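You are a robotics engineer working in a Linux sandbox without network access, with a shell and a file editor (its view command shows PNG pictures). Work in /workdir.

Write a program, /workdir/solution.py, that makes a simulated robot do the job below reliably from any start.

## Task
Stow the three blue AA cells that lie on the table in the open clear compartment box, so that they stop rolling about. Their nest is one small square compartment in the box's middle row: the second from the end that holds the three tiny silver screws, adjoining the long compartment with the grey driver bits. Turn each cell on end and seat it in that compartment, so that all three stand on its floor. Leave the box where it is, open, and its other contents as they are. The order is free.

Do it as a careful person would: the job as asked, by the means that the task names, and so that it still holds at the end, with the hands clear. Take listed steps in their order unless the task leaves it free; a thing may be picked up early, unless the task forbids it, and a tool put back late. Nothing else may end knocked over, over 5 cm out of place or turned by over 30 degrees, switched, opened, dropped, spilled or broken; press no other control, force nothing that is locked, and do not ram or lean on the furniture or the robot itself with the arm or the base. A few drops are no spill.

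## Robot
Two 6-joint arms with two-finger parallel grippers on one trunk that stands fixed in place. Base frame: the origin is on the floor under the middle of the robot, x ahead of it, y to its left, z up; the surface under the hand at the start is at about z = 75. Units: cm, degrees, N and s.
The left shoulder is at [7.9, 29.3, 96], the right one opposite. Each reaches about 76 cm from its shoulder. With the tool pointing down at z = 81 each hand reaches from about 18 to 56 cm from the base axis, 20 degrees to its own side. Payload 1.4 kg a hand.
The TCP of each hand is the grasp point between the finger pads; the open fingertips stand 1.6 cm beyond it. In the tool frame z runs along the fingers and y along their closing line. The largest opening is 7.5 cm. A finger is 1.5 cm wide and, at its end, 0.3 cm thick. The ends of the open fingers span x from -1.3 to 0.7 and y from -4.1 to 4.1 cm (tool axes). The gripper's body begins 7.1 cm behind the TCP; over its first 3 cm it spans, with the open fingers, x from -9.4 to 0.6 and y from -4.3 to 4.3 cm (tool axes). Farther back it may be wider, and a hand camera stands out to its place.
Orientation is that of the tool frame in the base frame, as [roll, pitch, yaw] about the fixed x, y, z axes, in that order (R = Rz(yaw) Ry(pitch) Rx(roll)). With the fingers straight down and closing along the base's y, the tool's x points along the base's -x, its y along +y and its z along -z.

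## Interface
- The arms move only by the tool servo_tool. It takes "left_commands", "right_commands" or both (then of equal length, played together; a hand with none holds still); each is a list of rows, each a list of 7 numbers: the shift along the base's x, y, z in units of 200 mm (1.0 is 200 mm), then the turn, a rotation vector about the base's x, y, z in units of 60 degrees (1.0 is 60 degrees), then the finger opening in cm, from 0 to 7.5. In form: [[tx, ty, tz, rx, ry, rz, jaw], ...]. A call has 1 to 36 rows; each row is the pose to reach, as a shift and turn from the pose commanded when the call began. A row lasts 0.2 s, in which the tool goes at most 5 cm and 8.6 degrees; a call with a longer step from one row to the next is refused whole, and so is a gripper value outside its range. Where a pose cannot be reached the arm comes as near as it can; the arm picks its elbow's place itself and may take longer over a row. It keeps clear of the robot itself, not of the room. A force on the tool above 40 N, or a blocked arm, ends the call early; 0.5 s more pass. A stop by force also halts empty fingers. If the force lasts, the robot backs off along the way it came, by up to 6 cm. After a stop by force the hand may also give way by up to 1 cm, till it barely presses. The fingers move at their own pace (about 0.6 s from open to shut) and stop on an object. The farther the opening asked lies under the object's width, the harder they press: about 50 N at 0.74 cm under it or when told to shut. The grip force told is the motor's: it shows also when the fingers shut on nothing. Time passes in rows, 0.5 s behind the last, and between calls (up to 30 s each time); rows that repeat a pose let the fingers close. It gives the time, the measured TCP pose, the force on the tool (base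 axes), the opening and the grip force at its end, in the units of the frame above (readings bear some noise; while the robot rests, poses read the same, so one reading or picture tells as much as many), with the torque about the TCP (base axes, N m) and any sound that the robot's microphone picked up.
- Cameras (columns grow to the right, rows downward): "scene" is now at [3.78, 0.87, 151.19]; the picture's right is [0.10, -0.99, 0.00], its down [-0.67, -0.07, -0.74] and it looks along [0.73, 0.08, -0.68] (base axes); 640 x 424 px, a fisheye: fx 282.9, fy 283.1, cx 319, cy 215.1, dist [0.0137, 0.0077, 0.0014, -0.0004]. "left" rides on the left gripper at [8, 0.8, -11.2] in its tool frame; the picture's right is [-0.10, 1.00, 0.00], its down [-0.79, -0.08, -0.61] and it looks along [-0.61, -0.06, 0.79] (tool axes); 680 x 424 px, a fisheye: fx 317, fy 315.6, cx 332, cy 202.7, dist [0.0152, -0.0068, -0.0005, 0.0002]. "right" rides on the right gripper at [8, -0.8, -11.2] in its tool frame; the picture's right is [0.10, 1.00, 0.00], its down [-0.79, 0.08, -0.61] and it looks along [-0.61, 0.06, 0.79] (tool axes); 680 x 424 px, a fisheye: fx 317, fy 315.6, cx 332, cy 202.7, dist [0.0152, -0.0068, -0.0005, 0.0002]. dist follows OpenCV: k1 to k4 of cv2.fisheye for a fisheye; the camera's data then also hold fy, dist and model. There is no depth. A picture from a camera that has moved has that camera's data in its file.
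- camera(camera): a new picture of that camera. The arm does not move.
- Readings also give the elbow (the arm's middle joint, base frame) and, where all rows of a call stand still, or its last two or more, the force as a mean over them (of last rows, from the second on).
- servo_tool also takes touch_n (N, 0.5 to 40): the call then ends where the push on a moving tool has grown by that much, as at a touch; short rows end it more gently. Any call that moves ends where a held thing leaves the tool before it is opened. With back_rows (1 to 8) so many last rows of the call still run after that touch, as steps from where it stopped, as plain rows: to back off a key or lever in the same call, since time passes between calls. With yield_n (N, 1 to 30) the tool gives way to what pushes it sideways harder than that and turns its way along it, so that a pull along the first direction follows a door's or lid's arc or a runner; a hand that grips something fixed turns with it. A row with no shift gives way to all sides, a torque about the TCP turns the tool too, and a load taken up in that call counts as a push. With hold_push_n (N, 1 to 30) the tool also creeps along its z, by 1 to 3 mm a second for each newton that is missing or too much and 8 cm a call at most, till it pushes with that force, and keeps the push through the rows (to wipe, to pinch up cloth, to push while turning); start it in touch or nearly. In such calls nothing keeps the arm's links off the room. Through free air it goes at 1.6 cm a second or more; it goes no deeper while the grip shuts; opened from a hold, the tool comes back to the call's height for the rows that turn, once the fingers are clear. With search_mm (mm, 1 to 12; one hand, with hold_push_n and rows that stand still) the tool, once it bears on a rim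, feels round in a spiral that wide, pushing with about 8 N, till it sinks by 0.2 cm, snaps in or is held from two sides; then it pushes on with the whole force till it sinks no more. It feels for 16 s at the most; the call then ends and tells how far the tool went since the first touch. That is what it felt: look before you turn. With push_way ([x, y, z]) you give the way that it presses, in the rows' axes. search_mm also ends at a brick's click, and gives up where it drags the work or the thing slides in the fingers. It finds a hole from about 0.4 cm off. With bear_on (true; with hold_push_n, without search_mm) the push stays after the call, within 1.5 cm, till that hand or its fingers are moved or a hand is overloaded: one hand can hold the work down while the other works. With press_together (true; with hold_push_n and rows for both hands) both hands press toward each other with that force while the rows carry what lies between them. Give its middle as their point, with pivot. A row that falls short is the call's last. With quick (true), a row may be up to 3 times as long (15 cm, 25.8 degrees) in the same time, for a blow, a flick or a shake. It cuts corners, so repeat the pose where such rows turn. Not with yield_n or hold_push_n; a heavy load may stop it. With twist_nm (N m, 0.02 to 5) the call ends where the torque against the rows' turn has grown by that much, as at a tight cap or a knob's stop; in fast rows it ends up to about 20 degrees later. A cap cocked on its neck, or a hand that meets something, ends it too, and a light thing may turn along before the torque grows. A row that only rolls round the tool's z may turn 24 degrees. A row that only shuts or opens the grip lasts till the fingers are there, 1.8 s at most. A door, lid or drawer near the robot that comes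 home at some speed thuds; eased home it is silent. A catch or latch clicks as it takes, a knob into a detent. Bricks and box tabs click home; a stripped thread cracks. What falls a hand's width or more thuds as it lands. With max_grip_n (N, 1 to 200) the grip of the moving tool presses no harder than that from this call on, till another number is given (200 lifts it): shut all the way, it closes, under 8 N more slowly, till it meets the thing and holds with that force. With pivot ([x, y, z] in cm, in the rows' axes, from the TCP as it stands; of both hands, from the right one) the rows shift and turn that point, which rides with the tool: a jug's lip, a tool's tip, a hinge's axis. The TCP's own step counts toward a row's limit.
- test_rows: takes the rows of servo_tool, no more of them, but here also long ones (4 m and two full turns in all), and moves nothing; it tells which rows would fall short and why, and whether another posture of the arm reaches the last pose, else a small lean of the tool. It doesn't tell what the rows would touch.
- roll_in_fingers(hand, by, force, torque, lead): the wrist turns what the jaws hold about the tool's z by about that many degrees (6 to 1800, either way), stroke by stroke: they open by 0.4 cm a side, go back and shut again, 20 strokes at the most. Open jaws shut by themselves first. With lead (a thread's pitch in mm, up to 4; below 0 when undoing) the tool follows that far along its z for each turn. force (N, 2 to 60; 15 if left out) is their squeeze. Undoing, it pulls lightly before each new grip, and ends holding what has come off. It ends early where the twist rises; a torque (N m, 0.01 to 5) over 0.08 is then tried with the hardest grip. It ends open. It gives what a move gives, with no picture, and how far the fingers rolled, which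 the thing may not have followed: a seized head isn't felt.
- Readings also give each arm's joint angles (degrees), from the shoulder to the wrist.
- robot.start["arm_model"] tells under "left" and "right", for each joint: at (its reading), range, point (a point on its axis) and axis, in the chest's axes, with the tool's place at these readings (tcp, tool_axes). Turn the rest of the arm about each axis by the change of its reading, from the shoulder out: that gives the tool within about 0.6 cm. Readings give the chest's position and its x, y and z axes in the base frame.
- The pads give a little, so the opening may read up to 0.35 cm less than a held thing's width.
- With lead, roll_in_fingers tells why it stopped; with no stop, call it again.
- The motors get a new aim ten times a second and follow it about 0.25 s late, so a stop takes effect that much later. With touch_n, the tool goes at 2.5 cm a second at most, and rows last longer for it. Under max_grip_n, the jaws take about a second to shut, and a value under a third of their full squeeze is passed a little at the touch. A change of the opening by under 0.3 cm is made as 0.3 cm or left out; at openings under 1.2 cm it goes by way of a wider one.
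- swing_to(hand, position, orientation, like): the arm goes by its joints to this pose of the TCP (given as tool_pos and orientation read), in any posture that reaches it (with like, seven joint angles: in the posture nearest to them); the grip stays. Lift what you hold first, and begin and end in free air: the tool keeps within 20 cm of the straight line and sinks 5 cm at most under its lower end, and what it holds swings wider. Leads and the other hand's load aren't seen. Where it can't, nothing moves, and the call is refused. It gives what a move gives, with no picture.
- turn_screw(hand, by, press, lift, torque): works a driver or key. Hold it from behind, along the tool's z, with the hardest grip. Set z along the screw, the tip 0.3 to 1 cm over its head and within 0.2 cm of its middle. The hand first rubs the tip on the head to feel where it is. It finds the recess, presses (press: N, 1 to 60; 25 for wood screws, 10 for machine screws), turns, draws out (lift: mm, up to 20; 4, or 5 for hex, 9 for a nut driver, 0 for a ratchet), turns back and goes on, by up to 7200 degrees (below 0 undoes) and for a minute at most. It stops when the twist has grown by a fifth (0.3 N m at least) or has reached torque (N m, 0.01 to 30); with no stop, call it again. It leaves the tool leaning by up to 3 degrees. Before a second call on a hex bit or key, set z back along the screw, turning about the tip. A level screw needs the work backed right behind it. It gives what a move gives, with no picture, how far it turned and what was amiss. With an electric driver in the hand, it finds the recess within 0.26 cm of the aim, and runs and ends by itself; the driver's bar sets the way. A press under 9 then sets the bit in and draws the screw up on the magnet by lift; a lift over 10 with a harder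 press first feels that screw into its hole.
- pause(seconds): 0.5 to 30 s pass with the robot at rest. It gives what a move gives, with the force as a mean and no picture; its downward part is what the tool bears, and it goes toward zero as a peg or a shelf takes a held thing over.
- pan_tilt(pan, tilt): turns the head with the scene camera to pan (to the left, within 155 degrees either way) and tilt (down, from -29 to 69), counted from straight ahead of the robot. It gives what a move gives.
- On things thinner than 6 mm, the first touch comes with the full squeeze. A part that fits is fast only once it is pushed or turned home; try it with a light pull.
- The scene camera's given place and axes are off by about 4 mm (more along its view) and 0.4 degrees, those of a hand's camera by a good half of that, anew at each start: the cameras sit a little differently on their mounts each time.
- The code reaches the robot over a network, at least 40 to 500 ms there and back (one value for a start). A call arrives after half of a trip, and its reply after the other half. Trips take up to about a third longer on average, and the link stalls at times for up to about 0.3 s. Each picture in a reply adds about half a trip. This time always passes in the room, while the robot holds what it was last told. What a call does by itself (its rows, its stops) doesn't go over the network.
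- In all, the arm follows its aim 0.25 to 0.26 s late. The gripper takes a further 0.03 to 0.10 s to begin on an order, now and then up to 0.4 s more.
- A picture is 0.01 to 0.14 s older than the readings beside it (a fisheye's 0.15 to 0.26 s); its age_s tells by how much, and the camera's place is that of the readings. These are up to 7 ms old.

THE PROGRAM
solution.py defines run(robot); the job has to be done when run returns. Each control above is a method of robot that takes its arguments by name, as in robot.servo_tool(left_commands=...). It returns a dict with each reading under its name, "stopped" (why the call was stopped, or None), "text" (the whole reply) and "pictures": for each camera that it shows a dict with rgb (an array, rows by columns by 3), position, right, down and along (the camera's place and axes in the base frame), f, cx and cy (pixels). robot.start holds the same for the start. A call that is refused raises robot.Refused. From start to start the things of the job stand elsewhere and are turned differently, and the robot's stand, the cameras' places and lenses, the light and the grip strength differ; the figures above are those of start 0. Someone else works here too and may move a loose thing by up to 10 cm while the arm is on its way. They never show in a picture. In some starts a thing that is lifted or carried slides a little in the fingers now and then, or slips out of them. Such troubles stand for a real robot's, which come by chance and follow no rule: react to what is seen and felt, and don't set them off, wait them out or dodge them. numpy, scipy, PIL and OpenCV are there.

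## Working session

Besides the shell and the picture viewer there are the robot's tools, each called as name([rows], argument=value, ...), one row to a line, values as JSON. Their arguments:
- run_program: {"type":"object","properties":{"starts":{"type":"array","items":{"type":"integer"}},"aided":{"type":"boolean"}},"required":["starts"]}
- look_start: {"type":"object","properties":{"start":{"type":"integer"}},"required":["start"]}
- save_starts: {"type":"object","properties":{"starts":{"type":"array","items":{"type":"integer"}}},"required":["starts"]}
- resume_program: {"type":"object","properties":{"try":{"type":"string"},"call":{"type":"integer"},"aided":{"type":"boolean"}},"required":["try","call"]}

Start 0 reads:
time_s: 0.0
left_tool_pos: [35.47, 16.69, 94.37]
left_orientation: [-180.0, -0.7, 179.8]
left_wrist_force: [0.3, 0.8, 0.3]
left_wrist_torque: [0.01, 0.0, 0.0]
left_opening: 7.49
left_finger_force: 0.1
left_joint angles: [21.4, 21.2, 0.0, 87.8, 71.7, 89.8, 21.2]
left_elbow: [16.71, 25.8, 120.61]
right_tool_pos: [31.67, -10.15, 96.94]
right_orientation: [179.5, -0.1, -179.8]
right_wrist_force: [-0.3, -0.5, -0.1]
right_wrist_torque: [-0.01, -0.01, 0.0]
right_opening: 7.49
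right_finger_force: 0.0
right_joint angles: [33.2, 19.3, 0.0, 84.3, 76.2, 89.6, 33.0]
right_elbow: [15.01, -24.11, 120.9]
chest position: [0.01, 0.01, 96.01]
chest axes: [[1.0, -0.0002, 0.0], [0.0002, 1.0, 0.0], [0.0, 0.0, 1.0]]
head pan, tilt: [5.9, 42.5]
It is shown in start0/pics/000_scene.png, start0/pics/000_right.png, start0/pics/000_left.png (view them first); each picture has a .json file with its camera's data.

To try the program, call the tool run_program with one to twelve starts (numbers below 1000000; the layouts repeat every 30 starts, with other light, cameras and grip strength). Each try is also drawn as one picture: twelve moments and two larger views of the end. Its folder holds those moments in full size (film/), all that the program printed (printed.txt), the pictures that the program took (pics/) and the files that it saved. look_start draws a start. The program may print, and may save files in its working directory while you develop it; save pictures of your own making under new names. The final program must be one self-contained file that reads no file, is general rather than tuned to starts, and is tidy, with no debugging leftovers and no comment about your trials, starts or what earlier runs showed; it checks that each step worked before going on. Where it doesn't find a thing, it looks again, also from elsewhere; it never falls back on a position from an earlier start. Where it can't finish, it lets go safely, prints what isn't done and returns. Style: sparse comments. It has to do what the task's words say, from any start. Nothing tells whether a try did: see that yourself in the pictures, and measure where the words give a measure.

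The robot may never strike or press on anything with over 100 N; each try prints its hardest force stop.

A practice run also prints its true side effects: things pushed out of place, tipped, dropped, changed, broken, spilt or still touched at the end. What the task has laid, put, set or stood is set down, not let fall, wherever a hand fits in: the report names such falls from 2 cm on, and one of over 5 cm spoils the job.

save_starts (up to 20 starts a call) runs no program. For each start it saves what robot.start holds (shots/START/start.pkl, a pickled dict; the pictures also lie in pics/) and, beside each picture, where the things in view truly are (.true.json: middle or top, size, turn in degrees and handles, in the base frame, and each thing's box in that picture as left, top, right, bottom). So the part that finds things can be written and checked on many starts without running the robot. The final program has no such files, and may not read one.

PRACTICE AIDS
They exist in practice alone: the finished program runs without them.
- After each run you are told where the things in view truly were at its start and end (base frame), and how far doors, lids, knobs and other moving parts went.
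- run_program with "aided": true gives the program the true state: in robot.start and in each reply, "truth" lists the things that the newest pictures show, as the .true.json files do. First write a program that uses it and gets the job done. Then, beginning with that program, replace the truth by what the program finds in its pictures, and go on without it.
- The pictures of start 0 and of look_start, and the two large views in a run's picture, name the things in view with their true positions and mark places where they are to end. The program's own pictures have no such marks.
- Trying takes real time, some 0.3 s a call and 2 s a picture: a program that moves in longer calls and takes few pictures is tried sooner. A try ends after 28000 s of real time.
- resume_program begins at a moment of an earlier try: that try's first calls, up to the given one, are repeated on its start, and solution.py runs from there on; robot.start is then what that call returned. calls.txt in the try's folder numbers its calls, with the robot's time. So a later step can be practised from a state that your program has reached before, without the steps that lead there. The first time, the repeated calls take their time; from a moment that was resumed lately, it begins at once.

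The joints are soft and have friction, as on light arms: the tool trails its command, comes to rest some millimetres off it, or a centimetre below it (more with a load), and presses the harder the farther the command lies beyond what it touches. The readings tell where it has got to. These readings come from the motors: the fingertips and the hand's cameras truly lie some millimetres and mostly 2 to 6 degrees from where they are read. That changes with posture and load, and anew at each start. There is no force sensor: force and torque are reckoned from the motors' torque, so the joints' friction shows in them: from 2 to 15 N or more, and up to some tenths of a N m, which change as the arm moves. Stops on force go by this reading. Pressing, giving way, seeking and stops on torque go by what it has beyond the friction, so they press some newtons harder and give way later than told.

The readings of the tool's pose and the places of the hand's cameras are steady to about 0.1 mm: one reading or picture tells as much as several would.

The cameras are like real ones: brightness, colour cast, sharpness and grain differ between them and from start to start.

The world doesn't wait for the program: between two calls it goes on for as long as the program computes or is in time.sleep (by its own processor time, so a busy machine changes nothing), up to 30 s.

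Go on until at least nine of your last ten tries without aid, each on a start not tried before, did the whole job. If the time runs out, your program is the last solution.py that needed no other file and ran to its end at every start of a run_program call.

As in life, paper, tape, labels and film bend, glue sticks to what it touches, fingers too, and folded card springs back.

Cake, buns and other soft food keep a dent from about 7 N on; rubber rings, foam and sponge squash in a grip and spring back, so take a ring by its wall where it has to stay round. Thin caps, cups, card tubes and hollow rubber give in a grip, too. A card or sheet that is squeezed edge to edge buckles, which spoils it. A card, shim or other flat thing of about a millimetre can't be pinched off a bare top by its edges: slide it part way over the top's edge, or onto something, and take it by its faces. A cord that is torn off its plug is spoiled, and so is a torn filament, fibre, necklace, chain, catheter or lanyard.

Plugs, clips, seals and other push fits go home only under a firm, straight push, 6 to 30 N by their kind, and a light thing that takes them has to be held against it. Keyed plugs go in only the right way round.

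```bash
cd /workdir; ls -laR . | head -50; for f in start0/pics/*.json; do echo $f; cat $f; echo; done; nproc; free -g; python3 -c "import cv2, numpy, scipy; print(cv2.__version__, numpy.__version__, scipy.__version__)"
```

```text
.:
total 16
drwxr-xr-x  4 agent agent 4096 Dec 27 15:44 .
drwxr-xr-x 22 root  root  4096 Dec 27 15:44 ..
drwxr-xr-x  2 agent agent 4096 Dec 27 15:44 pics
drwxr-xr-x  3 agent agent 4096 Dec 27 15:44 start0

./pics:
total 8
drwxr-xr-x 2 agent agent 4096 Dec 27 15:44 .
drwxr-xr-x 4 agent agent 4096 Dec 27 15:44 ..

./start0:
total 12
drwxr-xr-x 3 agent agent 4096 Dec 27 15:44 .
drwxr-xr-x 4 agent agent 4096 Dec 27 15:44 ..
drwxr-xr-x 2 agent agent 4096 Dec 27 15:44 pics

./start0/pics:
total 1116
drwxr-xr-x 2 agent agent   4096 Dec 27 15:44 .
drwxr-xr-x 3 agent agent   4096 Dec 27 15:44 ..
-rw-r--r-- 1 agent agent    274 Jan  1  1970 000_left.json
-rw-r--r-- 1 agent agent 360957 Jan  1  1970 000_left.png
-rw-r--r-- 1 agent agent    274 Jan  1  1970 000_right.json
-rw-r--r-- 1 agent agent 395571 Jan  1  1970 000_right.png
-rw-r--r-- 1 agent agent    269 Jan  1  1970 000_scene.json
-rw-r--r-- 1 agent agent 356375 Jan  1  1970 000_scene.png
start0/pics/000_left.json
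{"position": [27.73, 17.39, 105.59], "right": [0.1007, 0.9949, -0.0005], "down": [0.7947, -0.0802, 0.6017], "along": [0.5985, -0.061, -0.7988], "f": 317.0, "cx": 332.0, "cy": 202.7, "fy": 315.6, "dist": [0.0152, -0.0068, -0.0005, 0.0002], "model": "fisheye", "age_s": 0.155}
start0/pics/000_right.json
{"position": [23.74, -11.18, 108.18], "right": [-0.1018, 0.9947, 0.0085], "down": [0.7879, 0.0754, 0.6111], "along": [0.6073, 0.0689, -0.7915], "f": 317.0, "cx": 332.0, "cy": 202.7, "fy": 315.6, "dist": [0.0152, -0.0068, -0.0005, 0.0002], "model": "fisheye", "age_s": 0.178}
start0/pics/000_scene.json
{"position": [3.78, 0.87, 151.19], "right": [0.1029, -0.9947, 0.0], "down": [-0.6714, -0.0695, -0.7378], "along": [0.7339, 0.0759, -0.675], "f": 282.9, "cx": 319.0, "cy": 215.1, "fy": 283.1, "dist": [0.0137, 0.0077, 0.0014, -0.0004], "model": "fisheye", "age_s": 0.168}
2
               total        used        free      shared  buff/cache   available
Mem:               3           0           3           0           0           3
Swap:              0           0           0
4.12.0 2.3.5 1.16.1
```

View /workdir/start0/pics/000_scene.png

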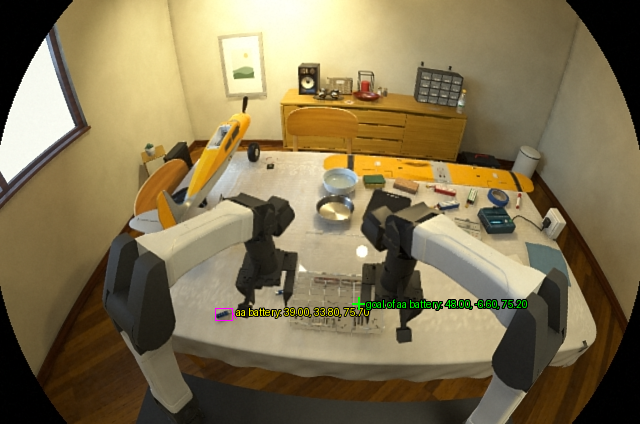

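View /workdir/start0/pics/000_right.png

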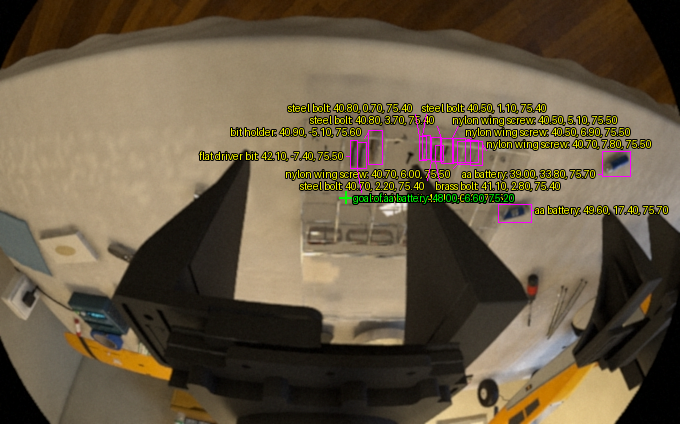

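View /workdir/start0/pics/000_left.png

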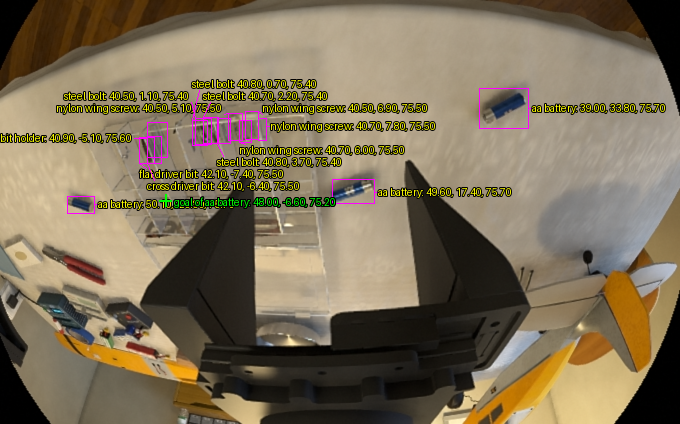

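save_starts(starts=[0,1,2,3,4,5,6,7,8,9,10,11,12,13,14,15,16,17,18,19])

```text
shots/0: start.pkl, pics/000_scene.true.json, pics/000_right.true.json, pics/000_left.true.json
shots/1: start.pkl, pics/000_scene.true.json, pics/000_right.true.json, pics/000_left.true.json
shots/2: start.pkl, pics/000_scene.true.json, pics/000_right.true.json, pics/000_left.true.json
shots/3: start.pkl, pics/000_scene.true.json, pics/000_right.true.json, pics/000_left.true.json
shots/4: start.pkl, pics/000_scene.true.json, pics/000_right.true.json, pics/000_left.true.json
shots/5: start.pkl, pics/000_scene.true.json, pics/000_right.true.json, pics/000_left.true.json
shots/6: start.pkl, pics/000_scene.true.json, pics/000_right.true.json, pics/000_left.true.json
shots/7: start.pkl, pics/000_scene.true.json, pics/000_right.true.json, pics/000_left.true.json
shots/8: start.pkl, pics/000_scene.true.json, pics/000_right.true.json, pics/000_left.true.json
shots/9: start.pkl, pics/000_scene.true.json, pics/000_right.true.json, pics/000_left.true.json
shots/10: start.pkl, pics/000_scene.true.json, pics/000_right.true.json, pics/000_left.true.json
shots/11: start.pkl, pics/000_scene.true.json, pics/000_right.true.json, pics/000_left.true.json
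shots/12: start.pkl, pics/000_scene.true.json, pics/000_right.true.json, pics/000_left.true.json
shots/13: start.pkl, pics/000_scene.true.json, pics/000_right.true.json, pics/000_left.true.json
shots/14: start.pkl, pics/000_scene.true.json, pics/000_right.true.json, pics/000_left.true.json
shots/15: start.pkl, pics/000_scene.true.json, pics/000_right.true.json, pics/000_left.true.json
shots/16: start.pkl, pics/000_scene.true.json, pics/000_right.true.json, pics/000_left.true.json
shots/17: start.pkl, pics/000_scene.true.json, pics/000_right.true.json, pics/000_left.true.json
shots/18: start.pkl, pics/000_scene.true.json, pics/000_right.true.json, pics/000_left.true.json
shots/19: start.pkl, pics/000_scene.true.json, pics/000_right.true.json, pics/000_left.true.json
```

save_starts(starts=[20,21,22,23,24,25,26,27,28,29])

```text
shots/20: start.pkl, pics/000_scene.true.json, pics/000_right.true.json, pics/000_left.true.json
shots/21: start.pkl, pics/000_scene.true.json, pics/000_right.true.json, pics/000_left.true.json
shots/22: start.pkl, pics/000_scene.true.json, pics/000_right.true.json, pics/000_left.true.json
shots/23: start.pkl, pics/000_scene.true.json, pics/000_right.true.json, pics/000_left.true.json
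shots/24: start.pkl, pics/000_scene.true.json, pics/000_right.true.json, pics/000_left.true.json
shots/25: start.pkl, pics/000_scene.true.json, pics/000_right.true.json, pics/000_left.true.json
shots/26: start.pkl, pics/000_scene.true.json, pics/000_right.true.json, pics/000_left.true.json
shots/27: start.pkl, pics/000_scene.true.json, pics/000_right.true.json, pics/000_left.true.json
shots/28: start.pkl, pics/000_scene.true.json, pics/000_right.true.json, pics/000_left.true.json
shots/29: start.pkl, pics/000_scene.true.json, pics/000_right.true.json, pics/000_left.true.json
```

```bash
cd /workdir; ls shots/0 shots/0/pics; cat shots/0/pics/000_left.true.json; echo; cat shots/0/pics/000_scene.true.json; python3 -c "
import pickle
d=pickle.load(open('shots/0/start.pkl','rb'))
for k,v in d.items():
    if k=='pictures':
        for c,p in v.items(): print(c,{a:(b if a!='rgb' else b.shape) for a,b in p.items()})
    else: print(k,':',v)
"
```

```text
shots/0:
pics
start.pkl

shots/0/pics:
000_left.json
000_left.png
000_left.true.json
000_right.json
000_right.png
000_right.true.json
000_scene.json
000_scene.png
000_scene.true.json
{"time_s": 0.0, "things": [{"name": "aa battery", "centre": [39.0, 33.8, 75.7], "size": [5.0, 1.4, 1.5], "yaw": 122.0, "tilt": 0, "foot_top_z": [75.0, 76.4], "box": [479, 88, 528, 128]}, {"name": "spare compartment", "top": [48.0, -6.6, 75.2], "size": [4.0, 3.9], "yaw": 90.0}, {"name": "aa battery", "centre": [50.1, -25.8, 75.7], "size": [5.0, 1.4, 1.5], "yaw": 69.0, "tilt": 0, "foot_top_z": [75.0, 76.4], "box": [67, 196, 94, 213]}, {"name": "aa battery", "centre": [49.6, 17.4, 75.7], "size": [5.0, 1.4, 1.5], "yaw": -69.0, "tilt": 0, "foot_top_z": [75.0, 76.4], "box": [332, 179, 374, 203]}, {"name": "nylon wing screw", "centre": [40.7, 7.8, 75.5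], "size": [0.8, 0.7, 3.0], "yaw": -90.0, "tilt": 94, "foot_top_z": [75.0, 75.9], "box": [258, 118, 266, 140]}, {"name": "nylon wing screw", "centre": [40.5, 6.9, 75.5], "size": [0.8, 0.7, 3.0], "yaw": 90.0, "tilt": 94, "foot_top_z": [75.0, 75.9], "box": [245, 111, 258, 139]}, {"name": "nylon wing screw", "centre": [40.7, 6.0, 75.5], "size": [0.8, 0.7, 3.0], "yaw": -90.0, "tilt": 94, "foot_top_z": [75.0, 75.9], "box": [239, 120, 251, 142]}, {"name": "nylon wing screw", "centre": [40.5, 5.1, 75.5], "size": [0.8, 0.7, 3.0], "yaw": 90.0, "tilt": 94, "foot_top_z": [75.0, 75.9], "box": [228, 113, 242, 140]}, {"name": "steel bolt", "centre": [40.8, 3.7, 75.4], "size": [0.7, 0.6, 3.0], "yaw": 89.0, "tilt": 93, "foot_top_z": [75.1, 75.8], "box": [217, 118, 230, 143]}, {"name": "bit holder", "centre": [40.9, -5.1, 75.6], "size": [1.0, 0.9, 4.0], "yaw": 88.0, "tilt": 90, "foot_top_z": [75.2, 76.1], "box": [147, 122, 167, 157]}, {"name": "brass bolt", "centre": [41.1, 2.8, 75.4], "size": [0.7, 0.6, 2.0], "yaw": -88.0, "tilt": 94, "foot_top_z": [75.1, 75.8]}, {"name": "steel bolt", "centre": [40.7, 2.2, 75.4], "size": [0.7, 0.6, 3.0], "yaw": 94.0, "tilt": 93, "foot_top_z": [75.1, 75.8], "box": [203, 117, 218, 143]}, {"name": "flat driver bit", "centre": [42.1, -7.4, 75.5], "size": [0.7, 0.6, 3.4], "yaw": -90.0, "tilt": 90, "foot_top_z": [75.2, 75.8], "box": [139, 137, 154, 163]}, {"name": "cross driver bit", "centre": [42.1, -6.4, 75.5], "size": [0.7, 0.6, 3.4], "yaw": -92.0, "tilt": 90, "foot_top_z": [75.2, 75.8], "box": [147, 136, 161, 163]}, {"name": "steel bolt", "centre": [40.5, 1.1, 75.4], "size": [0.7, 0.6, 3.0], "yaw": -83.0, "tilt": 93, "foot_top_z": [75.1, 75.8], "box": [195, 118, 211, 144]}, {"name": "steel bolt", "centre": [40.8, 0.7, 75.4], "size": [0.7, 0.6, 3.0], "yaw":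 96.0, "tilt": 93, "foot_top_z": [75.1, 75.8], "box": [192, 120, 207, 145]}]}
{"time_s": 0.0, "things": [{"name": "aa battery", "centre": [39.0, 33.8, 75.7], "size": [5.0, 1.4, 1.5], "yaw": 122.0, "tilt": 0, "foot_top_z": [75.0, 76.4], "box": [215, 308, 232, 320]}, {"name": "spare compartment", "top": [48.0, -6.6, 75.2], "size": [4.0, 3.9], "yaw": 90.0}, {"name": "aa battery", "centre": [50.1, -25.8, 75.7], "size": [5.0, 1.4, 1.5], "yaw": 69.0, "tilt": 0, "foot_top_z": [75.0, 76.4]}, {"name": "aa battery", "centre": [49.6, 17.4, 75.7], "size": [5.0, 1.4, 1.5], "yaw": -69.0, "tilt": 0, "foot_top_z": [75.0, 76.4]}, {"name": "nylon wing screw", "centre": [40.7, 7.8, 75.5], "size": [0.8, 0.7, 3.0], "yaw": -90.0, "tilt": 94, "foot_top_z": [75.0, 75.9]}, {"name": "nylon wing screw", "centre": [40.5, 6.9, 75.5], "size": [0.8, 0.7, 3.0], "yaw": 90.0, "tilt": 94, "foot_top_z": [75.0, 75.9]}, {"name": "nylon wing screw", "centre": [40.7, 6.0, 75.5], "size": [0.8, 0.7, 3.0], "yaw": -90.0, "tilt": 94, "foot_top_z": [75.0, 75.9]}, {"name": "nylon wing screw", "centre": [40.5, 5.1, 75.5], "size": [0.8, 0.7, 3.0], "yaw": 90.0, "tilt": 94, "foot_top_z": [75.0, 75.9]}, {"name": "steel bolt", "centre": [40.8, 3.7, 75.4], "size": [0.7, 0.6, 3.0], "yaw": 89.0, "tilt": 93, "foot_top_z": [75.1, 75.8]}, {"name": "bit holder", "centre": [40.9, -5.1, 75.6], "size": [1.0, 0.9, 4.0], "yaw": 88.0, "tilt": 90, "foot_top_z": [75.2, 76.1]}, {"name": "brass bolt", "centre": [41.1, 2.8, 75.4], "size": [0.7, 0.6, 2.0], "yaw": -88.0, "tilt": 94, "foot_top_z": [75.1, 75.8]}, {"name": "steel bolt", "centre": [40.7, 2.2, 75.4], "size": [0.7, 0.6, 3.0], "yaw": 94.0, "tilt": 93, "foot_top_z": [75.1, 75.8]}, {"name": "flat driver bit", "centre": [42.1, -7.4, 75.5], "size": [0.7, 0.6, 3.4], "yaw": -90.0, "tilt":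 90, "foot_top_z": [75.2, 75.8]}, {"name": "cross driver bit", "centre": [42.1, -6.4, 75.5], "size": [0.7, 0.6, 3.4], "yaw": -92.0, "tilt": 90, "foot_top_z": [75.2, 75.8]}, {"name": "steel bolt", "centre": [40.5, 1.1, 75.4], "size": [0.7, 0.6, 3.0], "yaw": -83.0, "tilt": 93, "foot_top_z": [75.1, 75.8]}, {"name": "steel bolt", "centre": [40.8, 0.7, 75.4], "size": [0.7, 0.6, 3.0], "yaw": 96.0, "tilt": 93, "foot_top_z": [75.1, 75.8]}]}stopped : None
text : time_s: 0.0
left_tool_pos: [35.47, 16.69, 94.37]
left_orientation: [-180.0, -0.7, 179.8]
left_wrist_force: [0.3, 0.8, 0.3]
left_wrist_torque: [0.01, 0.0, 0.0]
left_opening: 7.49
left_finger_force: 0.1
left_joint angles: [21.4, 21.2, 0.0, 87.8, 71.7, 89.8, 21.2]
left_elbow: [16.71, 25.8, 120.61]
right_tool_pos: [31.67, -10.15, 96.94]
right_orientation: [179.5, -0.1, -179.8]
right_wrist_force: [-0.3, -0.5, -0.1]
right_wrist_torque: [-0.01, -0.01, 0.0]
right_opening: 7.49
right_finger_force: 0.0
right_joint angles: [33.2, 19.3, 0.0, 84.3, 76.2, 89.6, 33.0]
right_elbow: [15.01, -24.11, 120.9]
chest position: [0.01, 0.01, 96.01]
chest axes: [[1.0, -0.0002, 0.0], [0.0002, 1.0, 0.0], [0.0, 0.0, 1.0]]
head pan, tilt: [5.9, 42.5]
time_s : 0.0
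left_tool_pos : [35.47, 16.69, 94.37]
left_orientation : [-180.0, -0.7, 179.8]
left_wrist_force : [0.3, 0.8, 0.3]
left_wrist_torque : [0.01, 0.0, 0.0]
left_opening : 7.49
left_finger_force : 0.1
left_joint angles : [21.4, 21.2, 0.0, 87.8, 71.7, 89.8, 21.2]
left_elbow : [16.71, 25.8, 120.61]
right_tool_pos : [31.67, -10.15, 96.94]
right_orientation : [179.5, -0.1, -179.8]
right_wrist_force : [-0.3, -0.5, -0.1]
right_wrist_torque : [-0.01, -0.01, 0.0]
right_opening : 7.49
right_finger_force : 0.0
right_joint angles : [33.2, 19.3, 0.0, 84.3, 76.2, 89.6, 33.0]
right_elbow : [15.01, -24.11, 120.9]
chest position : [0.01, 0.01, 96.01]
chest axes : [[1.0, -0.0002, 0.0], [0.0002, 1.0, 0.0], [0.0, 0.0, 1.0]]
head pan, tilt : [5.9, 42.5]
scene {'position': array([  3.78,   0.87, 151.19]), 'right': array([ 0.1029, -0.9947,  0.    ]), 'down': array([-0.6714, -0.0695, -0.7378]), 'along': array([ 0.7339,  0.0759, -0.675 ]), 'f': 282.9, 'cx': 319.0, 'cy': 215.1, 'fy': 283.1, 'dist': array([ 0.0137,  0.0077,  0.0014, -0.0004]), 'model': 'fisheye', 'age_s': 0.168, 'rgb': (424, 640, 3)}
right {'position': array([ 23.74, -11.18, 108.18]), 'right': array([-0.1018,  0.9947,  0.0085]), 'down': array([0.7879, 0.0754, 0.6111]), 'along': array([ 0.6073,  0.0689, -0.7915]), 'f': 317.0, 'cx': 332.0, 'cy': 202.7, 'fy': 315.6, 'dist': array([ 0.0152, -0.0068, -0.0005,  0.0002]), 'model': 'fisheye', 'age_s': 0.178, 'rgb': (424, 680, 3)}
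left {'position': array([ 27.73,  17.39, 105.59]), 'right': array([ 1.007e-01,  9.949e-01, -5.000e-04]), 'down': array([ 0.7947, -0.0802,  0.6017]), 'along': array([ 0.5985, -0.061 , -0.7988]), 'f': 317.0, 'cx': 332.0, 'cy': 202.7, 'fy': 315.6, 'dist': array([ 0.0152, -0.0068, -0.0005,  0.0002]), 'model': 'fisheye', 'age_s': 0.155, 'rgb': (424, 680, 3)}
arm_model : {'left': {'at': [21.37, 21.17, 0.0, 87.77, 71.74, 89.77, 21.17], 'range': [[-148.0, 173.0], [-88.0, 118.0], [0.0, 0.0], [2.0, 175.0], [-88.0, 88.0], [2.0, 178.0], [-118.0, 118.0]], 'point': [[6.0, 30.0, -4.09], [7.86, 29.27, 0.0], [7.86, 29.27, 0.0], [16.74, 25.79, 24.62], [40.13, 16.64, 22.34], [43.73, 15.23, 14.89], [40.01, 16.67, 11.41]], 'axis': [[0.0, 0.0, -1.0], [0.3645, 0.9312, 0.0], [0.0, 0.0, 0.0], [0.3645, 0.9312, 0.0], [0.3645, 0.9312, 0.0], [0.9312, -0.3644, -0.0118], [0.0125, -0.0005, 0.9999]], 'slides': [False, False, False, False, False, False, False], 'tcp': [35.45, 16.7, -1.63], 'tool_axes': [[-0.9999, 0.0035, 0.0125], [0.0035, 1.0, 0.0005], [-0.0125, 0.0005, -0.9999]]}, 'right': {'at': [33.25, 19.32, 0.0, 84.33, 76.17, 89.56, 33.03], 'range': [[-148.0, 173.0], [-88.0, 118.0], [0.0, 0.0], [2.0, 175.0], [-88.0, 88.0], [2.0, 178.0], [-118.0, 118.0]], 'point': [[6.0, -30.0, -4.09], [7.67, -28.9, 0.0], [7.67, -28.9, 0.0], [14.98, -24.11, 24.91], [36.07, -10.28, 24.96], [39.4, -8.11, 17.57], [36.09, -10.24, 14.03]], 'axis': [[0.0, 0.0, 1.0], [-0.5483, 0.8363, 0.0], [0.0, 0.0, 0.0], [-0.5483, 0.8363, 0.0], [-0.5483, 0.8363, 0.0], [-0.8363, -0.5483, -0.0031], [-0.0016, 0.0081, -1.0]], 'slides': [False, False, False, False, False, False, False], 'tcp': [31.67, -10.15, 0.94], 'tool_axes': [[-1.0, -0.0039, 0.0015], [-0.0038, 1.0, 0.0081], [-0.0016, 0.0081, -1.0]]}}
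```

```bash
cd /workdir; cat > summ.py <<'E'
import json,pickle
for s in range(30):
    d=pickle.load(open(f'shots/{s}/start.pkl','rb'))
    t=json.load(open(f'shots/{s}/pics/000_scene.true.json'))['things']
    c=[x for x in t if 'compartment' in x['name']]
    b=[x for x in t if 'battery' in x['name']]
    bits=[x for x in t if 'flat driver' in x['name']]
    print(s,[(x['top'],x['size'],x['yaw']) for x in c],[(x['centre'],x['yaw']) for x in b],[x['centre'] for x in bits], len(t))
    print('    ',d['left_tool_pos'],d['right_tool_pos'],d['head pan, tilt'],d['chest position'],d['pictures']['scene']['f'],d['pictures']['left']['f'],d['pictures']['scene']['position'])
E
python3 summ.py
python3 -c "
import cv2,numpy as np
for k in range(5):
    ims=[cv2.imread(f'shots/{s}/pics/000_scene.png') for s in range(k*6,k*6+6)]
    print([i.shape for i in ims])
    cv2.imwrite(f'/tmp/m{k}.png',np.vstack([np.hstack(ims[:3]),np.hstack(ims[3:])]))
"
```

```text
0 [([48.0, -6.6, 75.2], [4.0, 3.9], 90.0)] [([39.0, 33.8, 75.7], 122.0), ([50.1, -25.8, 75.7], 69.0), ([49.6, 17.4, 75.7], -69.0)] [[42.1, -7.4, 75.5]] 16
     [35.47, 16.69, 94.37] [31.67, -10.15, 96.94] [5.9, 42.5] [0.01, 0.01, 96.01] 282.9 317.0 [  3.78   0.87 151.19]
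[(424, 640, 3), (424, 640, 3), (424, 640, 3), (424, 640, 3), (424, 640, 3), (424, 640, 3)]
[(424, 640, 3), (424, 640, 3), (424, 640, 3), (424, 640, 3), (424, 640, 3), (424, 640, 3)]
[(424, 640, 3), (424, 640, 3), (424, 640, 3), (424, 640, 3), (424, 640, 3), (424, 640, 3)]
[(424, 640, 3), (424, 640, 3), (424, 640, 3), (424, 640, 3), (424, 640, 3), (424, 640, 3)]
[(424, 640, 3), (424, 640, 3), (424, 640, 3), (424, 640, 3), (424, 640, 3), (424, 640, 3)]Traceback (most recent call last):
  File "/workdir/summ.py", line 8, in <module>
    print(s,[(x['top'],x['size'],x['yaw']) for x in c],[(x['centre'],x['yaw']) for x in b],[x['centre'] for x in bits], len(t))
              ~^^^^^^^
KeyError: 'top'
```

```bash
cd /workdir; sed -i "s/\[(x\['top'\],x\['size'\],x\['yaw'\]) for x in c\]/[(x['name'],x.get('top',x.get('centre')),x['size'],x['yaw']) for x in c]/" summ.py; python3 summ.py
```

```text
0 [('spare compartment', [48.0, -6.6, 75.2], [4.0, 3.9], 90.0)] [([39.0, 33.8, 75.7], 122.0), ([50.1, -25.8, 75.7], 69.0), ([49.6, 17.4, 75.7], -69.0)] [[42.1, -7.4, 75.5]] 16
     [35.47, 16.69, 94.37] [31.67, -10.15, 96.94] [5.9, 42.5] [0.01, 0.01, 96.01] 282.9 317.0 [  3.78   0.87 151.19]
1 [('spare compartment', [47.9, -16.6, 75.2], [4.0, 3.9], 90.0), ('compartment box', [46.8, -10.0, 76.9], [26.4, 18.0, 3.9], 90.0)] [([49.3, 12.8, 75.7], 149.0), ([49.3, -45.3, 75.7], 86.0), ([31.5, 4.0, 75.7], -93.0)] [[42.1, -17.4, 75.5]] 16
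     [29.59, 40.82, 99.76] [33.12, -21.39, 98.33] [-26.3, 53.2] [0.01, 0.0, 95.99] 282.9 317.0 [  2.09  -3.31 149.69]
2 [('spare compartment', [52.9, -11.6, 75.2], [4.0, 3.9], 90.0), ('compartment box', [51.8, -5.0, 76.9], [26.4, 18.0, 3.9], 90.0)] [([54.3, 24.3, 75.7], -29.0), ([56.0, -29.0, 75.7], -55.0), ([40.1, 21.0, 75.7], 93.0)] [[47.1, -12.4, 75.5]] 16
     [32.27, 53.14, 94.52] [25.75, -8.41, 98.63] [10.7, 55.7] [-0.01, -0.01, 95.98] 282.9 317.0 [  2.49   1.34 149.38]
3 [('spare compartment', [52.9, -11.6, 75.2], [4.0, 3.9], 90.0), ('compartment box', [51.8, -5.0, 76.9], [26.4, 18.0, 3.9], 90.0)] [([64.6, 20.0, 75.7], 161.0), ([36.8, -29.4, 75.7], -66.0), ([37.0, 8.3, 75.7], 121.0)] [[47.1, -12.4, 75.5]] 16
     [27.21, 44.82, 101.33] [34.32, -19.34, 94.37] [-34.0, 62.9] [0.01, -0.01, 95.98] 282.9 317.0 [  0.69  -3.57 148.52]
4 [('spare compartment', [47.9, -16.6, 75.2], [4.0, 3.9], 90.0), ('compartment box', [46.8, -10.0, 76.9], [26.4, 18.0, 3.9], 90.0)] [([57.6, 19.3, 75.7], -20.0), ([32.3, -38.2, 75.7], 137.0), ([38.4, 8.0, 75.7], -62.0)] [[42.1, -17.4, 75.5]] 16
     [28.56, 42.96, 98.83] [33.73, -20.29, 94.33] [-7.5, 48.9] [-0.03, 0.0, 96.0] 282.9 317.0 [  3.22  -1.02 150.26]
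5 [('spare compartment', [52.9, -11.6, 75.2], [4.0, 3.9], 90.0), ('compartment box', [51.8, -5.0, 76.9], [26.4, 18.0, 3.9], 90.0)] [([61.0, 16.2, 75.7], 111.0), ([53.0, -31.7, 75.7], -13.0), ([48.1, 26.4, 75.7], 173.0)] [[47.1, -12.4, 75.5]] 16
     [34.87, 18.67, 94.39] [30.3, -13.6, 99.39] [-30.0, 68.8] [0.01, -0.0, 96.01] 282.9 317.0 [  0.28  -2.82 147.9 ]Traceback (most recent call last):
  File "/workdir/summ.py", line 8, in <module>
    print(s,[(x['name'],x.get('top',x.get('centre')),x['size'],x['yaw']) for x in c],[(x['centre'],x['yaw']) for x in b],[x['centre'] for x in bits], len(t))
                                                     ~^^^^^^^^
KeyError: 'size'
```

View /tmp/m0.png

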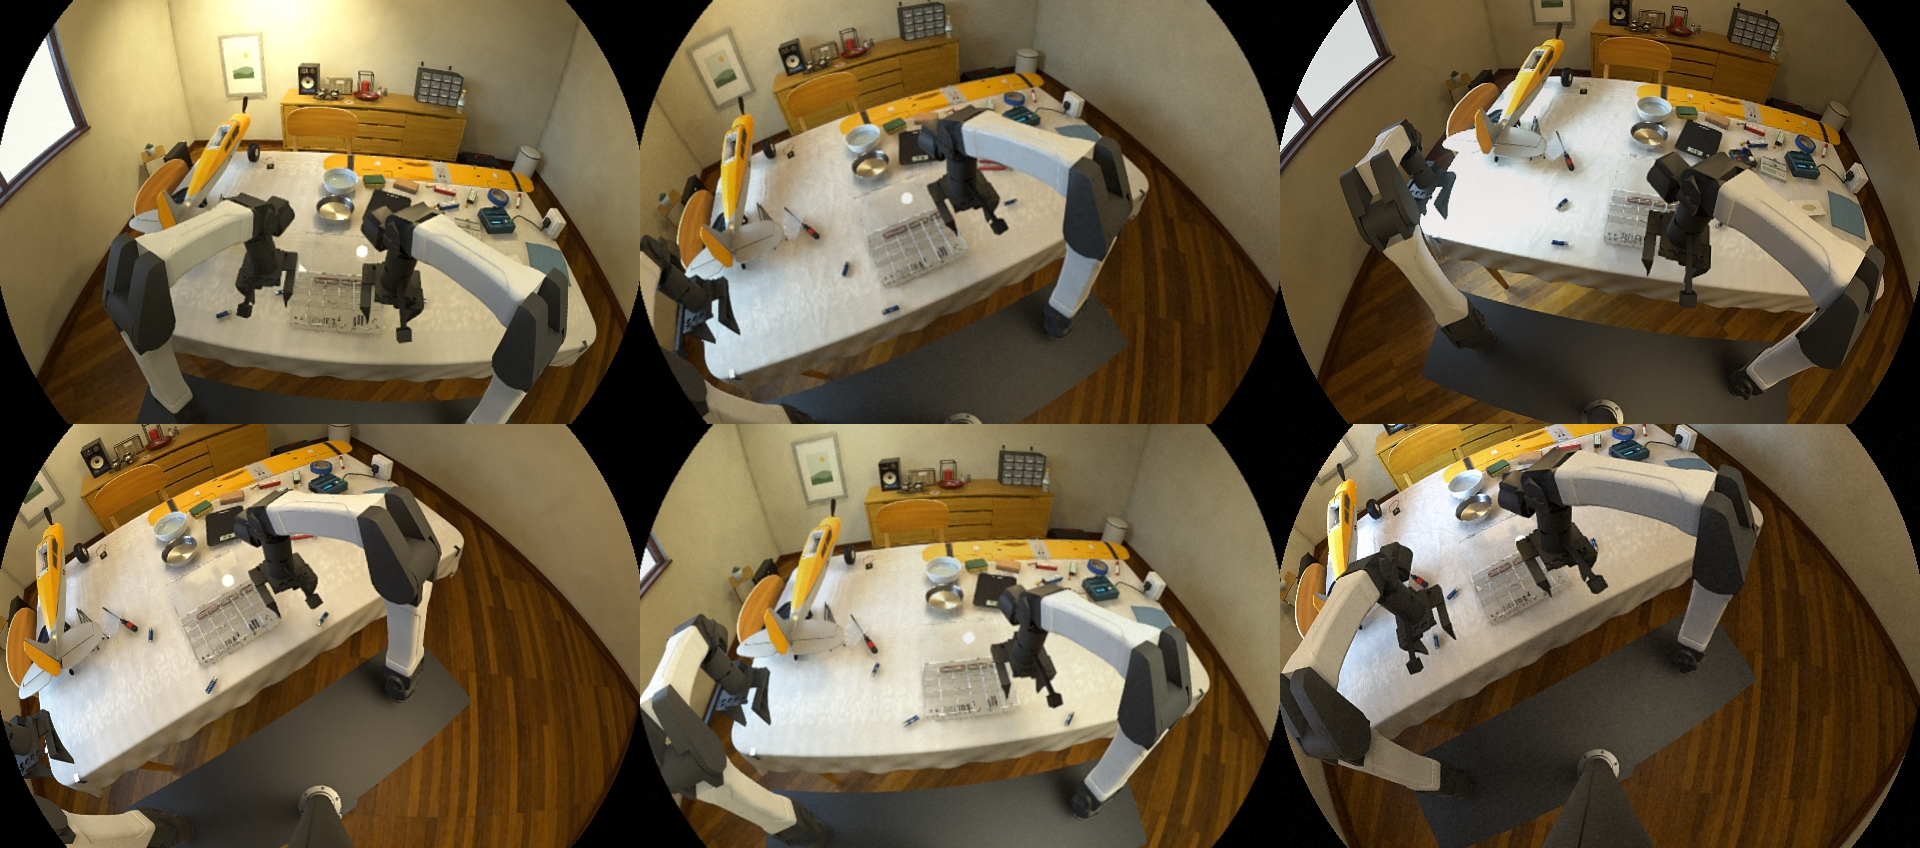

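```bash
cd /workdir; cat > summ.py <<'E'
import json,pickle
names=set()
for s in range(30):
    d=pickle.load(open(f'shots/{s}/start.pkl','rb'))
    t=[]
    for c in ('scene','left','right'):
        tt=json.load(open(f'shots/{s}/pics/000_{c}.true.json'))['things']
        for x in tt: names.add(x['name'])
        if c=='scene': t=tt
    c=[x for x in t if 'compartment' in x['name']]
    b=[x for x in t if 'battery' in x['name']]
    print(s,[(x.get('top',x.get('centre')),x.get('yaw')) for x in c],[(x['centre'][:2],x.get('yaw')) for x in b], len(t))
    print('    ',d['left_tool_pos'],d['right_tool_pos'],d['head pan, tilt'],d['pictures']['scene']['f'],d['pictures']['left']['f'])
print(names)
E
python3 summ.py; python3 -c "
import json
for s in (1,6):
  for x in json.load(open(f'/workdir/shots/{s}/pics/000_scene.true.json'))['things']: print(x)
"
```

```text
0 [([48.0, -6.6, 75.2], 90.0)] [([39.0, 33.8], 122.0), ([50.1, -25.8], 69.0), ([49.6, 17.4], -69.0)] 16
     [35.47, 16.69, 94.37] [31.67, -10.15, 96.94] [5.9, 42.5] 282.9 317.0
1 [([47.9, -16.6, 75.2], 90.0), ([46.8, -10.0, 76.9], 90.0)] [([49.3, 12.8], 149.0), ([49.3, -45.3], 86.0), ([31.5, 4.0], -93.0)] 16
     [29.59, 40.82, 99.76] [33.12, -21.39, 98.33] [-26.3, 53.2] 282.9 317.0
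2 [([52.9, -11.6, 75.2], 90.0), ([51.8, -5.0, 76.9], 90.0)] [([54.3, 24.3], -29.0), ([56.0, -29.0], -55.0), ([40.1, 21.0], 93.0)] 16
     [32.27, 53.14, 94.52] [25.75, -8.41, 98.63] [10.7, 55.7] 282.9 317.0
3 [([52.9, -11.6, 75.2], 90.0), ([51.8, -5.0, 76.9], 90.0)] [([64.6, 20.0], 161.0), ([36.8, -29.4], -66.0), ([37.0, 8.3], 121.0)] 16
     [27.21, 44.82, 101.33] [34.32, -19.34, 94.37] [-34.0, 62.9] 282.9 317.0
4 [([47.9, -16.6, 75.2], 90.0), ([46.8, -10.0, 76.9], 90.0)] [([57.6, 19.3], -20.0), ([32.3, -38.2], 137.0), ([38.4, 8.0], -62.0)] 16
     [28.56, 42.96, 98.83] [33.73, -20.29, 94.33] [-7.5, 48.9] 282.9 317.0
5 [([52.9, -11.6, 75.2], 90.0), ([51.8, -5.0, 76.9], 90.0)] [([61.0, 16.2], 111.0), ([53.0, -31.7], -13.0), ([48.1, 26.4], 173.0)] 16
     [34.87, 18.67, 94.39] [30.3, -13.6, 99.39] [-30.0, 68.8] 282.9 317.0
6 [([52.9, -11.6, 75.2], 90.0), ([51.8, -5.0, 76.9], 90.0), ([70.1, -5.0, 78.0], None)] [([56.2, 23.1], -169.0), ([43.2, -23.8], 63.0), ([43.3, 23.7], 71.0)] 15
     [25.14, 47.4, 101.15] [31.54, -10.72, 97.9] [-9.7, 58.1] 282.9 317.0
7 [([48.0, -6.6, 75.2], 90.0)] [([54.0, 26.1], 49.0), ([53.0, -32.2], -157.0), ([34.6, 32.7], -140.0)] 16
     [30.21, 55.08, 94.42] [32.3, -7.43, 94.32] [-18.8, 68.4] 282.9 317.0
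8 [([42.9, -11.6, 75.2], 90.0), ([41.8, -5.0, 76.9], 90.0)] [([41.1, 24.9], -27.0), ([28.3, -20.8], 153.0), ([41.0, 13.0], 111.0)] 16
     [28.74, 17.28, 98.53] [35.8, -16.43, 94.39] [2.8, 63.5] 282.9 317.0
9 [([52.9, -11.6, 75.2], 90.0), ([51.8, -5.0, 76.9], 90.0), ([70.1, -5.0, 78.0], None)] [([40.0, 26.8], 36.0), ([57.6, -31.6], -156.0), ([51.6, 19.2], -126.0)] 16
     [30.94, 12.07, 98.67] [31.26, -11.34, 99.47] [26.3, 68.8] 282.9 317.0
10 [([43.0, -6.6, 75.2], 90.0)] [([37.2, 29.5], -52.0), ([28.3, -20.8], 81.0), ([44.3, 27.1], 152.0)] 16
     [33.46, 26.67, 100.18] [26.87, -5.17, 97.7] [0.3, 68.8] 282.9 317.0
11 [([52.9, -11.6, 75.2], 90.0), ([51.8, -5.0, 76.9], 90.0)] [([56.4, 20.7], 1.0), ([55.6, -25.1], -85.0), ([42.8, 10.9], -2.0)] 16
     [33.18, 51.7, 94.52] [30.35, -13.68, 101.64] [-21.3, 65.5] 282.9 317.0
12 [([52.9, -11.6, 75.2], 90.0), ([51.8, -5.0, 76.9], 90.0)] [([56.6, 15.7], -168.0), ([59.7, -34.1], 112.0), ([41.6, 14.3], 95.0)] 16
     [34.33, 50.43, 94.4] [36.48, -15.05, 94.38] [6.6, 57.1] 282.9 317.0
13 [([48.0, -6.6, 75.2], 90.0), ([46.8, 0.0, 76.9], 90.0)] [([45.2, 31.7], -7.0), ([53.9, -29.0], 128.0), ([34.0, 19.8], -135.0)] 16
     [33.02, 21.49, 99.38] [32.15, -8.57, 94.35] [-13.0, 53.1] 282.9 317.0
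14 [([47.9, -16.6, 75.2], 90.0)] [([39.7, 24.5], 103.0), ([44.5, -37.0], 135.0), ([34.1, 23.0], 23.0)] 16
     [31.85, 9.66, 94.48] [31.05, -11.93, 98.49] [-31.3, 57.6] 282.9 317.0
15 [([47.9, -11.6, 75.2], 90.0), ([46.8, -5.0, 76.9], 90.0)] [([31.9, 11.4], 130.0), ([58.0, -31.7], 92.0), ([50.4, 13.6], 156.0)] 16
     [30.74, 13.18, 97.65] [34.61, -19.23, 97.09] [-28.9, 41.6] 282.9 317.0
16 [([47.9, -16.6, 75.2], 90.0)] [([43.2, 8.3], -112.0), ([52.6, -42.8], 43.0), ([42.8, 15.6], -134.0)] 16
     [32.74, 6.72, 94.73] [33.66, -20.51, 98.4] [-3.6, 58.8] 282.9 317.0
17 [([42.9, -11.6, 75.2], 90.0)] [([43.0, 29.0], -171.0), ([52.0, -21.8], -29.0), ([34.9, 26.4], -179.0)] 16
     [29.89, 55.45, 94.52] [26.12, -7.55, 99.01] [15.8, 56.4] 282.9 317.0
18 [([52.9, -16.6, 75.2], 90.0), ([51.8, -10.0, 76.9], 90.0)] [([51.6, 15.0], -67.0), ([48.8, -26.4], 178.0), ([41.4, 9.6], -39.0)] 12
     [27.74, 44.29, 101.51] [28.97, -16.56, 99.29] [-14.9, 64.2] 282.9 317.0
19 [([48.0, -6.6, 75.2], 90.0), ([46.8, 0.0, 76.9], 90.0)] [([50.1, 29.9], -71.0), ([36.3, -22.8], 7.0), ([42.6, 32.0], -2.0)] 16
     [30.84, 24.7, 100.88] [26.94, -4.45, 94.34] [-16.5, 68.8] 282.9 317.0
20 [([47.9, -16.6, 75.2], 90.0), ([46.8, -10.0, 76.9], 90.0)] [([43.8, 8.4], 151.0), ([50.3, -35.2], -127.0), ([38.0, 23.0], -167.0)] 16
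     [32.57, 7.72, 94.44] [36.08, -15.99, 94.38] [-3.9, 59.5] 282.9 317.0
21 [([47.9, -16.6, 75.2], 90.0), ([46.8, -10.0, 76.9], 90.0)] [([43.3, 15.1], 161.0), ([47.1, -27.2], -76.0), ([36.2, 20.2], -129.0)] 16
     [33.73, 50.99, 94.51] [34.69, -18.6, 96.48] [-31.8, 42.7] 282.9 317.0
22 [([42.9, -11.6, 75.2], 90.0), ([41.8, -5.0, 76.9], 90.0)] [([48.0, 22.1], -95.0), ([47.4, -22.0], 136.0), ([28.9, 29.6], -115.0)] 16
     [30.02, 14.67, 102.31] [25.31, -9.95, 101.17] [23.0, 68.8] 282.9 317.0
23 [([42.9, -11.6, 75.2], 90.0)] [([42.6, 22.6], -25.0), ([38.3, -27.5], 161.0), ([32.9, 30.0], -173.0)] 16
     [33.62, 20.64, 98.14] [25.74, -8.63, 101.73] [-16.7, 49.6] 282.9 317.0
24 [([42.9, -16.6, 75.2], 90.0), ([41.8, -10.0, 76.9], 90.0)] [([46.4, 17.4], 120.0), ([37.9, -33.7], -8.0), ([28.2, 18.0], -74.0)] 16
     [36.61, 15.2, 94.44] [38.17, -22.2, 94.32] [-27.0, 68.8] 282.9 317.0
25 [([47.9, -11.6, 75.2], 90.0), ([46.8, -5.0, 76.9], 90.0)] [([56.9, 20.6], 118.0), ([38.3, -29.0], -83.0), ([37.5, 13.2], 159.0)] 16
     [26.93, 45.67, 98.63] [33.82, -20.1, 94.32] [11.9, 55.0] 282.9 317.0
26 [([48.0, -6.6, 75.2], 90.0), ([46.8, 0.0, 76.9], 90.0)] [([49.9, 23.3], -35.0), ([45.0, -35.8], 59.0), ([40.7, 22.8], 129.0)] 16
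     [25.83, 46.36, 101.37] [31.02, -12.11, 97.7] [-11.6, 55.4] 282.9 317.0
27 [([52.9, -16.6, 75.2], 90.0), ([51.8, -10.0, 76.9], 90.0)] [([54.0, 6.4], 31.0), ([36.3, -37.4], -89.0), ([39.8, 14.4], -143.0)] 16
     [28.92, 42.64, 96.34] [39.25, -23.57, 94.36] [-40.1, 51.2] 282.9 317.0
28 [([52.9, -11.6, 75.2], 90.0), ([51.8, -5.0, 76.9], 90.0)] [([55.6, 16.2], 163.0), ([45.4, -23.6], -38.0), ([49.1, 16.8], -82.0)] 16
     [26.53, 46.16, 96.36] [25.89, -8.85, 101.2] [-0.6, 40.5] 282.9 317.0
29 [([48.0, -6.6, 75.2], 90.0), ([46.8, 0.0, 76.9], 90.0)] [([54.0, 17.8], -155.0), ([47.3, -20.1], -35.0), ([33.0, 18.6], 65.0)] 16
     [25.36, 47.33, 99.38] [31.46, -11.18, 96.57] [15.8, 68.6] 282.9 317.0
{'compartment box', 'cross driver bit', 'bit holder', 'black screw', 'nylon wing screw', 'aa battery', 'elevator', 'flat driver bit', 'rudder', 'steel bolt', 'hex nut', 'brass bolt', 'servo lead hank', 'compartment box lid', 'spare compartment'}
{'name': 'aa battery', 'centre': [49.3, 12.8, 75.7], 'size': [5.0, 1.4, 1.5], 'yaw': 149.0, 'tilt': 0, 'foot_top_z': [75.0, 76.4], 'box': [201, 261, 211, 278]}
{'name': 'spare compartment', 'top': [47.9, -16.6, 75.2], 'size': [4.0, 3.9], 'yaw': 90.0}
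{'name': 'aa battery', 'centre': [49.3, -45.3, 75.7], 'size': [5.0, 1.4, 1.5], 'yaw': 86.0, 'tilt': 0, 'foot_top_z': [75.0, 76.4], 'box': [363, 199, 378, 206]}
{'name': 'aa battery', 'centre': [31.5, 4.0, 75.7], 'size': [5.0, 1.4, 1.5], 'yaw': -93.0, 'tilt': 0, 'foot_top_z': [75.0, 76.4], 'box': [241, 304, 260, 317]}
{'name': 'bit holder', 'centre': [40.9, -15.1, 75.6], 'size': [1.0, 0.9, 4.0], 'yaw': 88.0, 'tilt': 90, 'foot_top_z': [75.2, 76.1]}
{'name': 'flat driver bit', 'centre': [42.1, -17.4, 75.5], 'size': [0.7, 0.6, 3.4], 'yaw': -90.0, 'tilt': 90, 'foot_top_z': [75.2, 75.8]}
{'name': 'cross driver bit', 'centre': [42.1, -16.4, 75.5], 'size': [0.7, 0.6, 3.4], 'yaw': -92.0, 'tilt': 90, 'foot_top_z': [75.2, 75.8]}
{'name': 'steel bolt', 'centre': [40.8, -9.3, 75.4], 'size': [0.7, 0.6, 3.0], 'yaw': 96.0, 'tilt': 93, 'foot_top_z': [75.1, 75.8]}
{'name': 'steel bolt', 'centre': [40.5, -8.9, 75.4], 'size': [0.7, 0.6, 3.0], 'yaw': -83.0, 'tilt': 93, 'foot_top_z': [75.1, 75.8]}
{'name': 'steel bolt', 'centre': [40.7, -7.8, 75.4], 'size': [0.7, 0.6, 3.0], 'yaw': 94.0, 'tilt': 93, 'foot_top_z': [75.1, 75.8]}
{'name': 'brass bolt', 'centre': [41.1, -7.2, 75.4], 'size': [0.7, 0.6, 2.0], 'yaw': -88.0, 'tilt': 94, 'foot_top_z': [75.1, 75.8]}
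{'name': 'steel bolt', 'centre': [40.8, -6.3, 75.4], 'size': [0.7, 0.6, 3.0], 'yaw': 89.0, 'tilt': 93, 'foot_top_z': [75.1, 75.8]}
{'name': 'compartment box', 'centre': [46.8, -10.0, 76.9], 'size': [26.4, 18.0, 3.9], 'yaw': 90.0, 'tilt': 0, 'foot_top_z': [75.0, 78.9], 'box': [225, 208, 329, 292]}
{'name': 'nylon wing screw', 'centre': [40.5, -4.9, 75.5], 'size': [0.8, 0.7, 3.0], 'yaw': 90.0, 'tilt': 94, 'foot_top_z': [75.0, 75.9]}
{'name': 'nylon wing screw', 'centre': [40.7, -4.0, 75.5], 'size': [0.8, 0.7, 3.0], 'yaw': -90.0, 'tilt': 94, 'foot_top_z': [75.0, 75.9]}
{'name': 'nylon wing screw', 'centre': [40.5, -3.1, 75.5], 'size': [0.8, 0.7, 3.0], 'yaw': 90.0, 'tilt': 94, 'foot_top_z': [75.0, 75.9]}
{'name': 'aa battery', 'centre': [56.2, 23.1, 75.7], 'size': [5.0, 1.4, 1.5], 'yaw': -169.0, 'tilt': 0, 'foot_top_z': [75.0, 76.4], 'box': [217, 200, 223, 214]}
{'name': 'spare compartment', 'top': [52.9, -11.6, 75.2], 'size': [4.0, 3.9], 'yaw': 90.0}
{'name': 'aa battery', 'centre': [43.2, -23.8, 75.7], 'size': [5.0, 1.4, 1.5], 'yaw': 63.0, 'tilt': 0, 'foot_top_z': [75.0, 76.4]}
{'name': 'aa battery', 'centre': [43.3, 23.7, 75.7], 'size': [5.0, 1.4, 1.5], 'yaw': 71.0, 'tilt': 0, 'foot_top_z': [75.0, 76.4], 'box': [209, 239, 225, 245]}
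{'name': 'bit holder', 'centre': [45.9, -10.1, 75.6], 'size': [1.0, 0.9, 4.0], 'yaw': 88.0, 'tilt': 90, 'foot_top_z': [75.2, 76.1]}
{'name': 'cross driver bit', 'centre': [47.1, -11.4, 75.5], 'size': [0.7, 0.6, 3.4], 'yaw': -92.0, 'tilt': 90, 'foot_top_z': [75.2, 75.8]}
{'name': 'flat driver bit', 'centre': [47.1, -12.4, 75.5], 'size': [0.7, 0.6, 3.4], 'yaw': -90.0, 'tilt': 90, 'foot_top_z': [75.2, 75.8]}
{'name': 'steel bolt', 'centre': [45.5, -3.9, 75.4], 'size': [0.7, 0.6, 3.0], 'yaw': -83.0, 'tilt': 93, 'foot_top_z': [75.1, 75.8]}
{'name': 'steel bolt', 'centre': [45.7, -2.8, 75.4], 'size': [0.7, 0.6, 3.0], 'yaw': 94.0, 'tilt': 93, 'foot_top_z': [75.1, 75.8]}
{'name': 'steel bolt', 'centre': [45.8, -1.3, 75.4], 'size': [0.7, 0.6, 3.0], 'yaw': 89.0, 'tilt': 93, 'foot_top_z': [75.1, 75.8]}
{'name': 'compartment box', 'centre': [51.8, -5.0, 76.9], 'size': [26.4, 18.0, 3.9], 'yaw': 90.0, 'tilt': 0, 'foot_top_z': [75.0, 78.9], 'box': [262, 176, 355, 238]}
{'name': 'servo lead hank', 'centre': [59.6, -8.9, 76.4], 'size': [6.8, 1.5, 2.4], 'yaw': 90.0, 'tilt': 0, 'foot_top_z': [75.2, 77.6]}
{'name': 'servo lead hank', 'centre': [59.6, -15.2, 76.7], 'size': [4.8, 1.5, 3.1], 'yaw': 90.0, 'tilt': 0, 'foot_top_z': [75.2, 78.3]}
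{'name': 'servo lead hank', 'centre': [59.6, -1.0, 76.4], 'size': [8.2, 1.5, 2.4], 'yaw': 90.0, 'tilt': 0, 'foot_top_z': [75.2, 77.6], 'box': [279, 182, 304, 191]}
{'name': 'compartment box lid', 'centre': [70.1, -5.0, 78.0], 'handles': [[78.7, -5.0, 78.1]], 'moves': 'turns', 'axis': [0.0, 1.0, 0.0], 'pivot': [61.0, -18.2, 78.9], 'now': 181.0, 'shut_open': [0.0, 181.0], 'box': [259, 140, 328, 184]}
```

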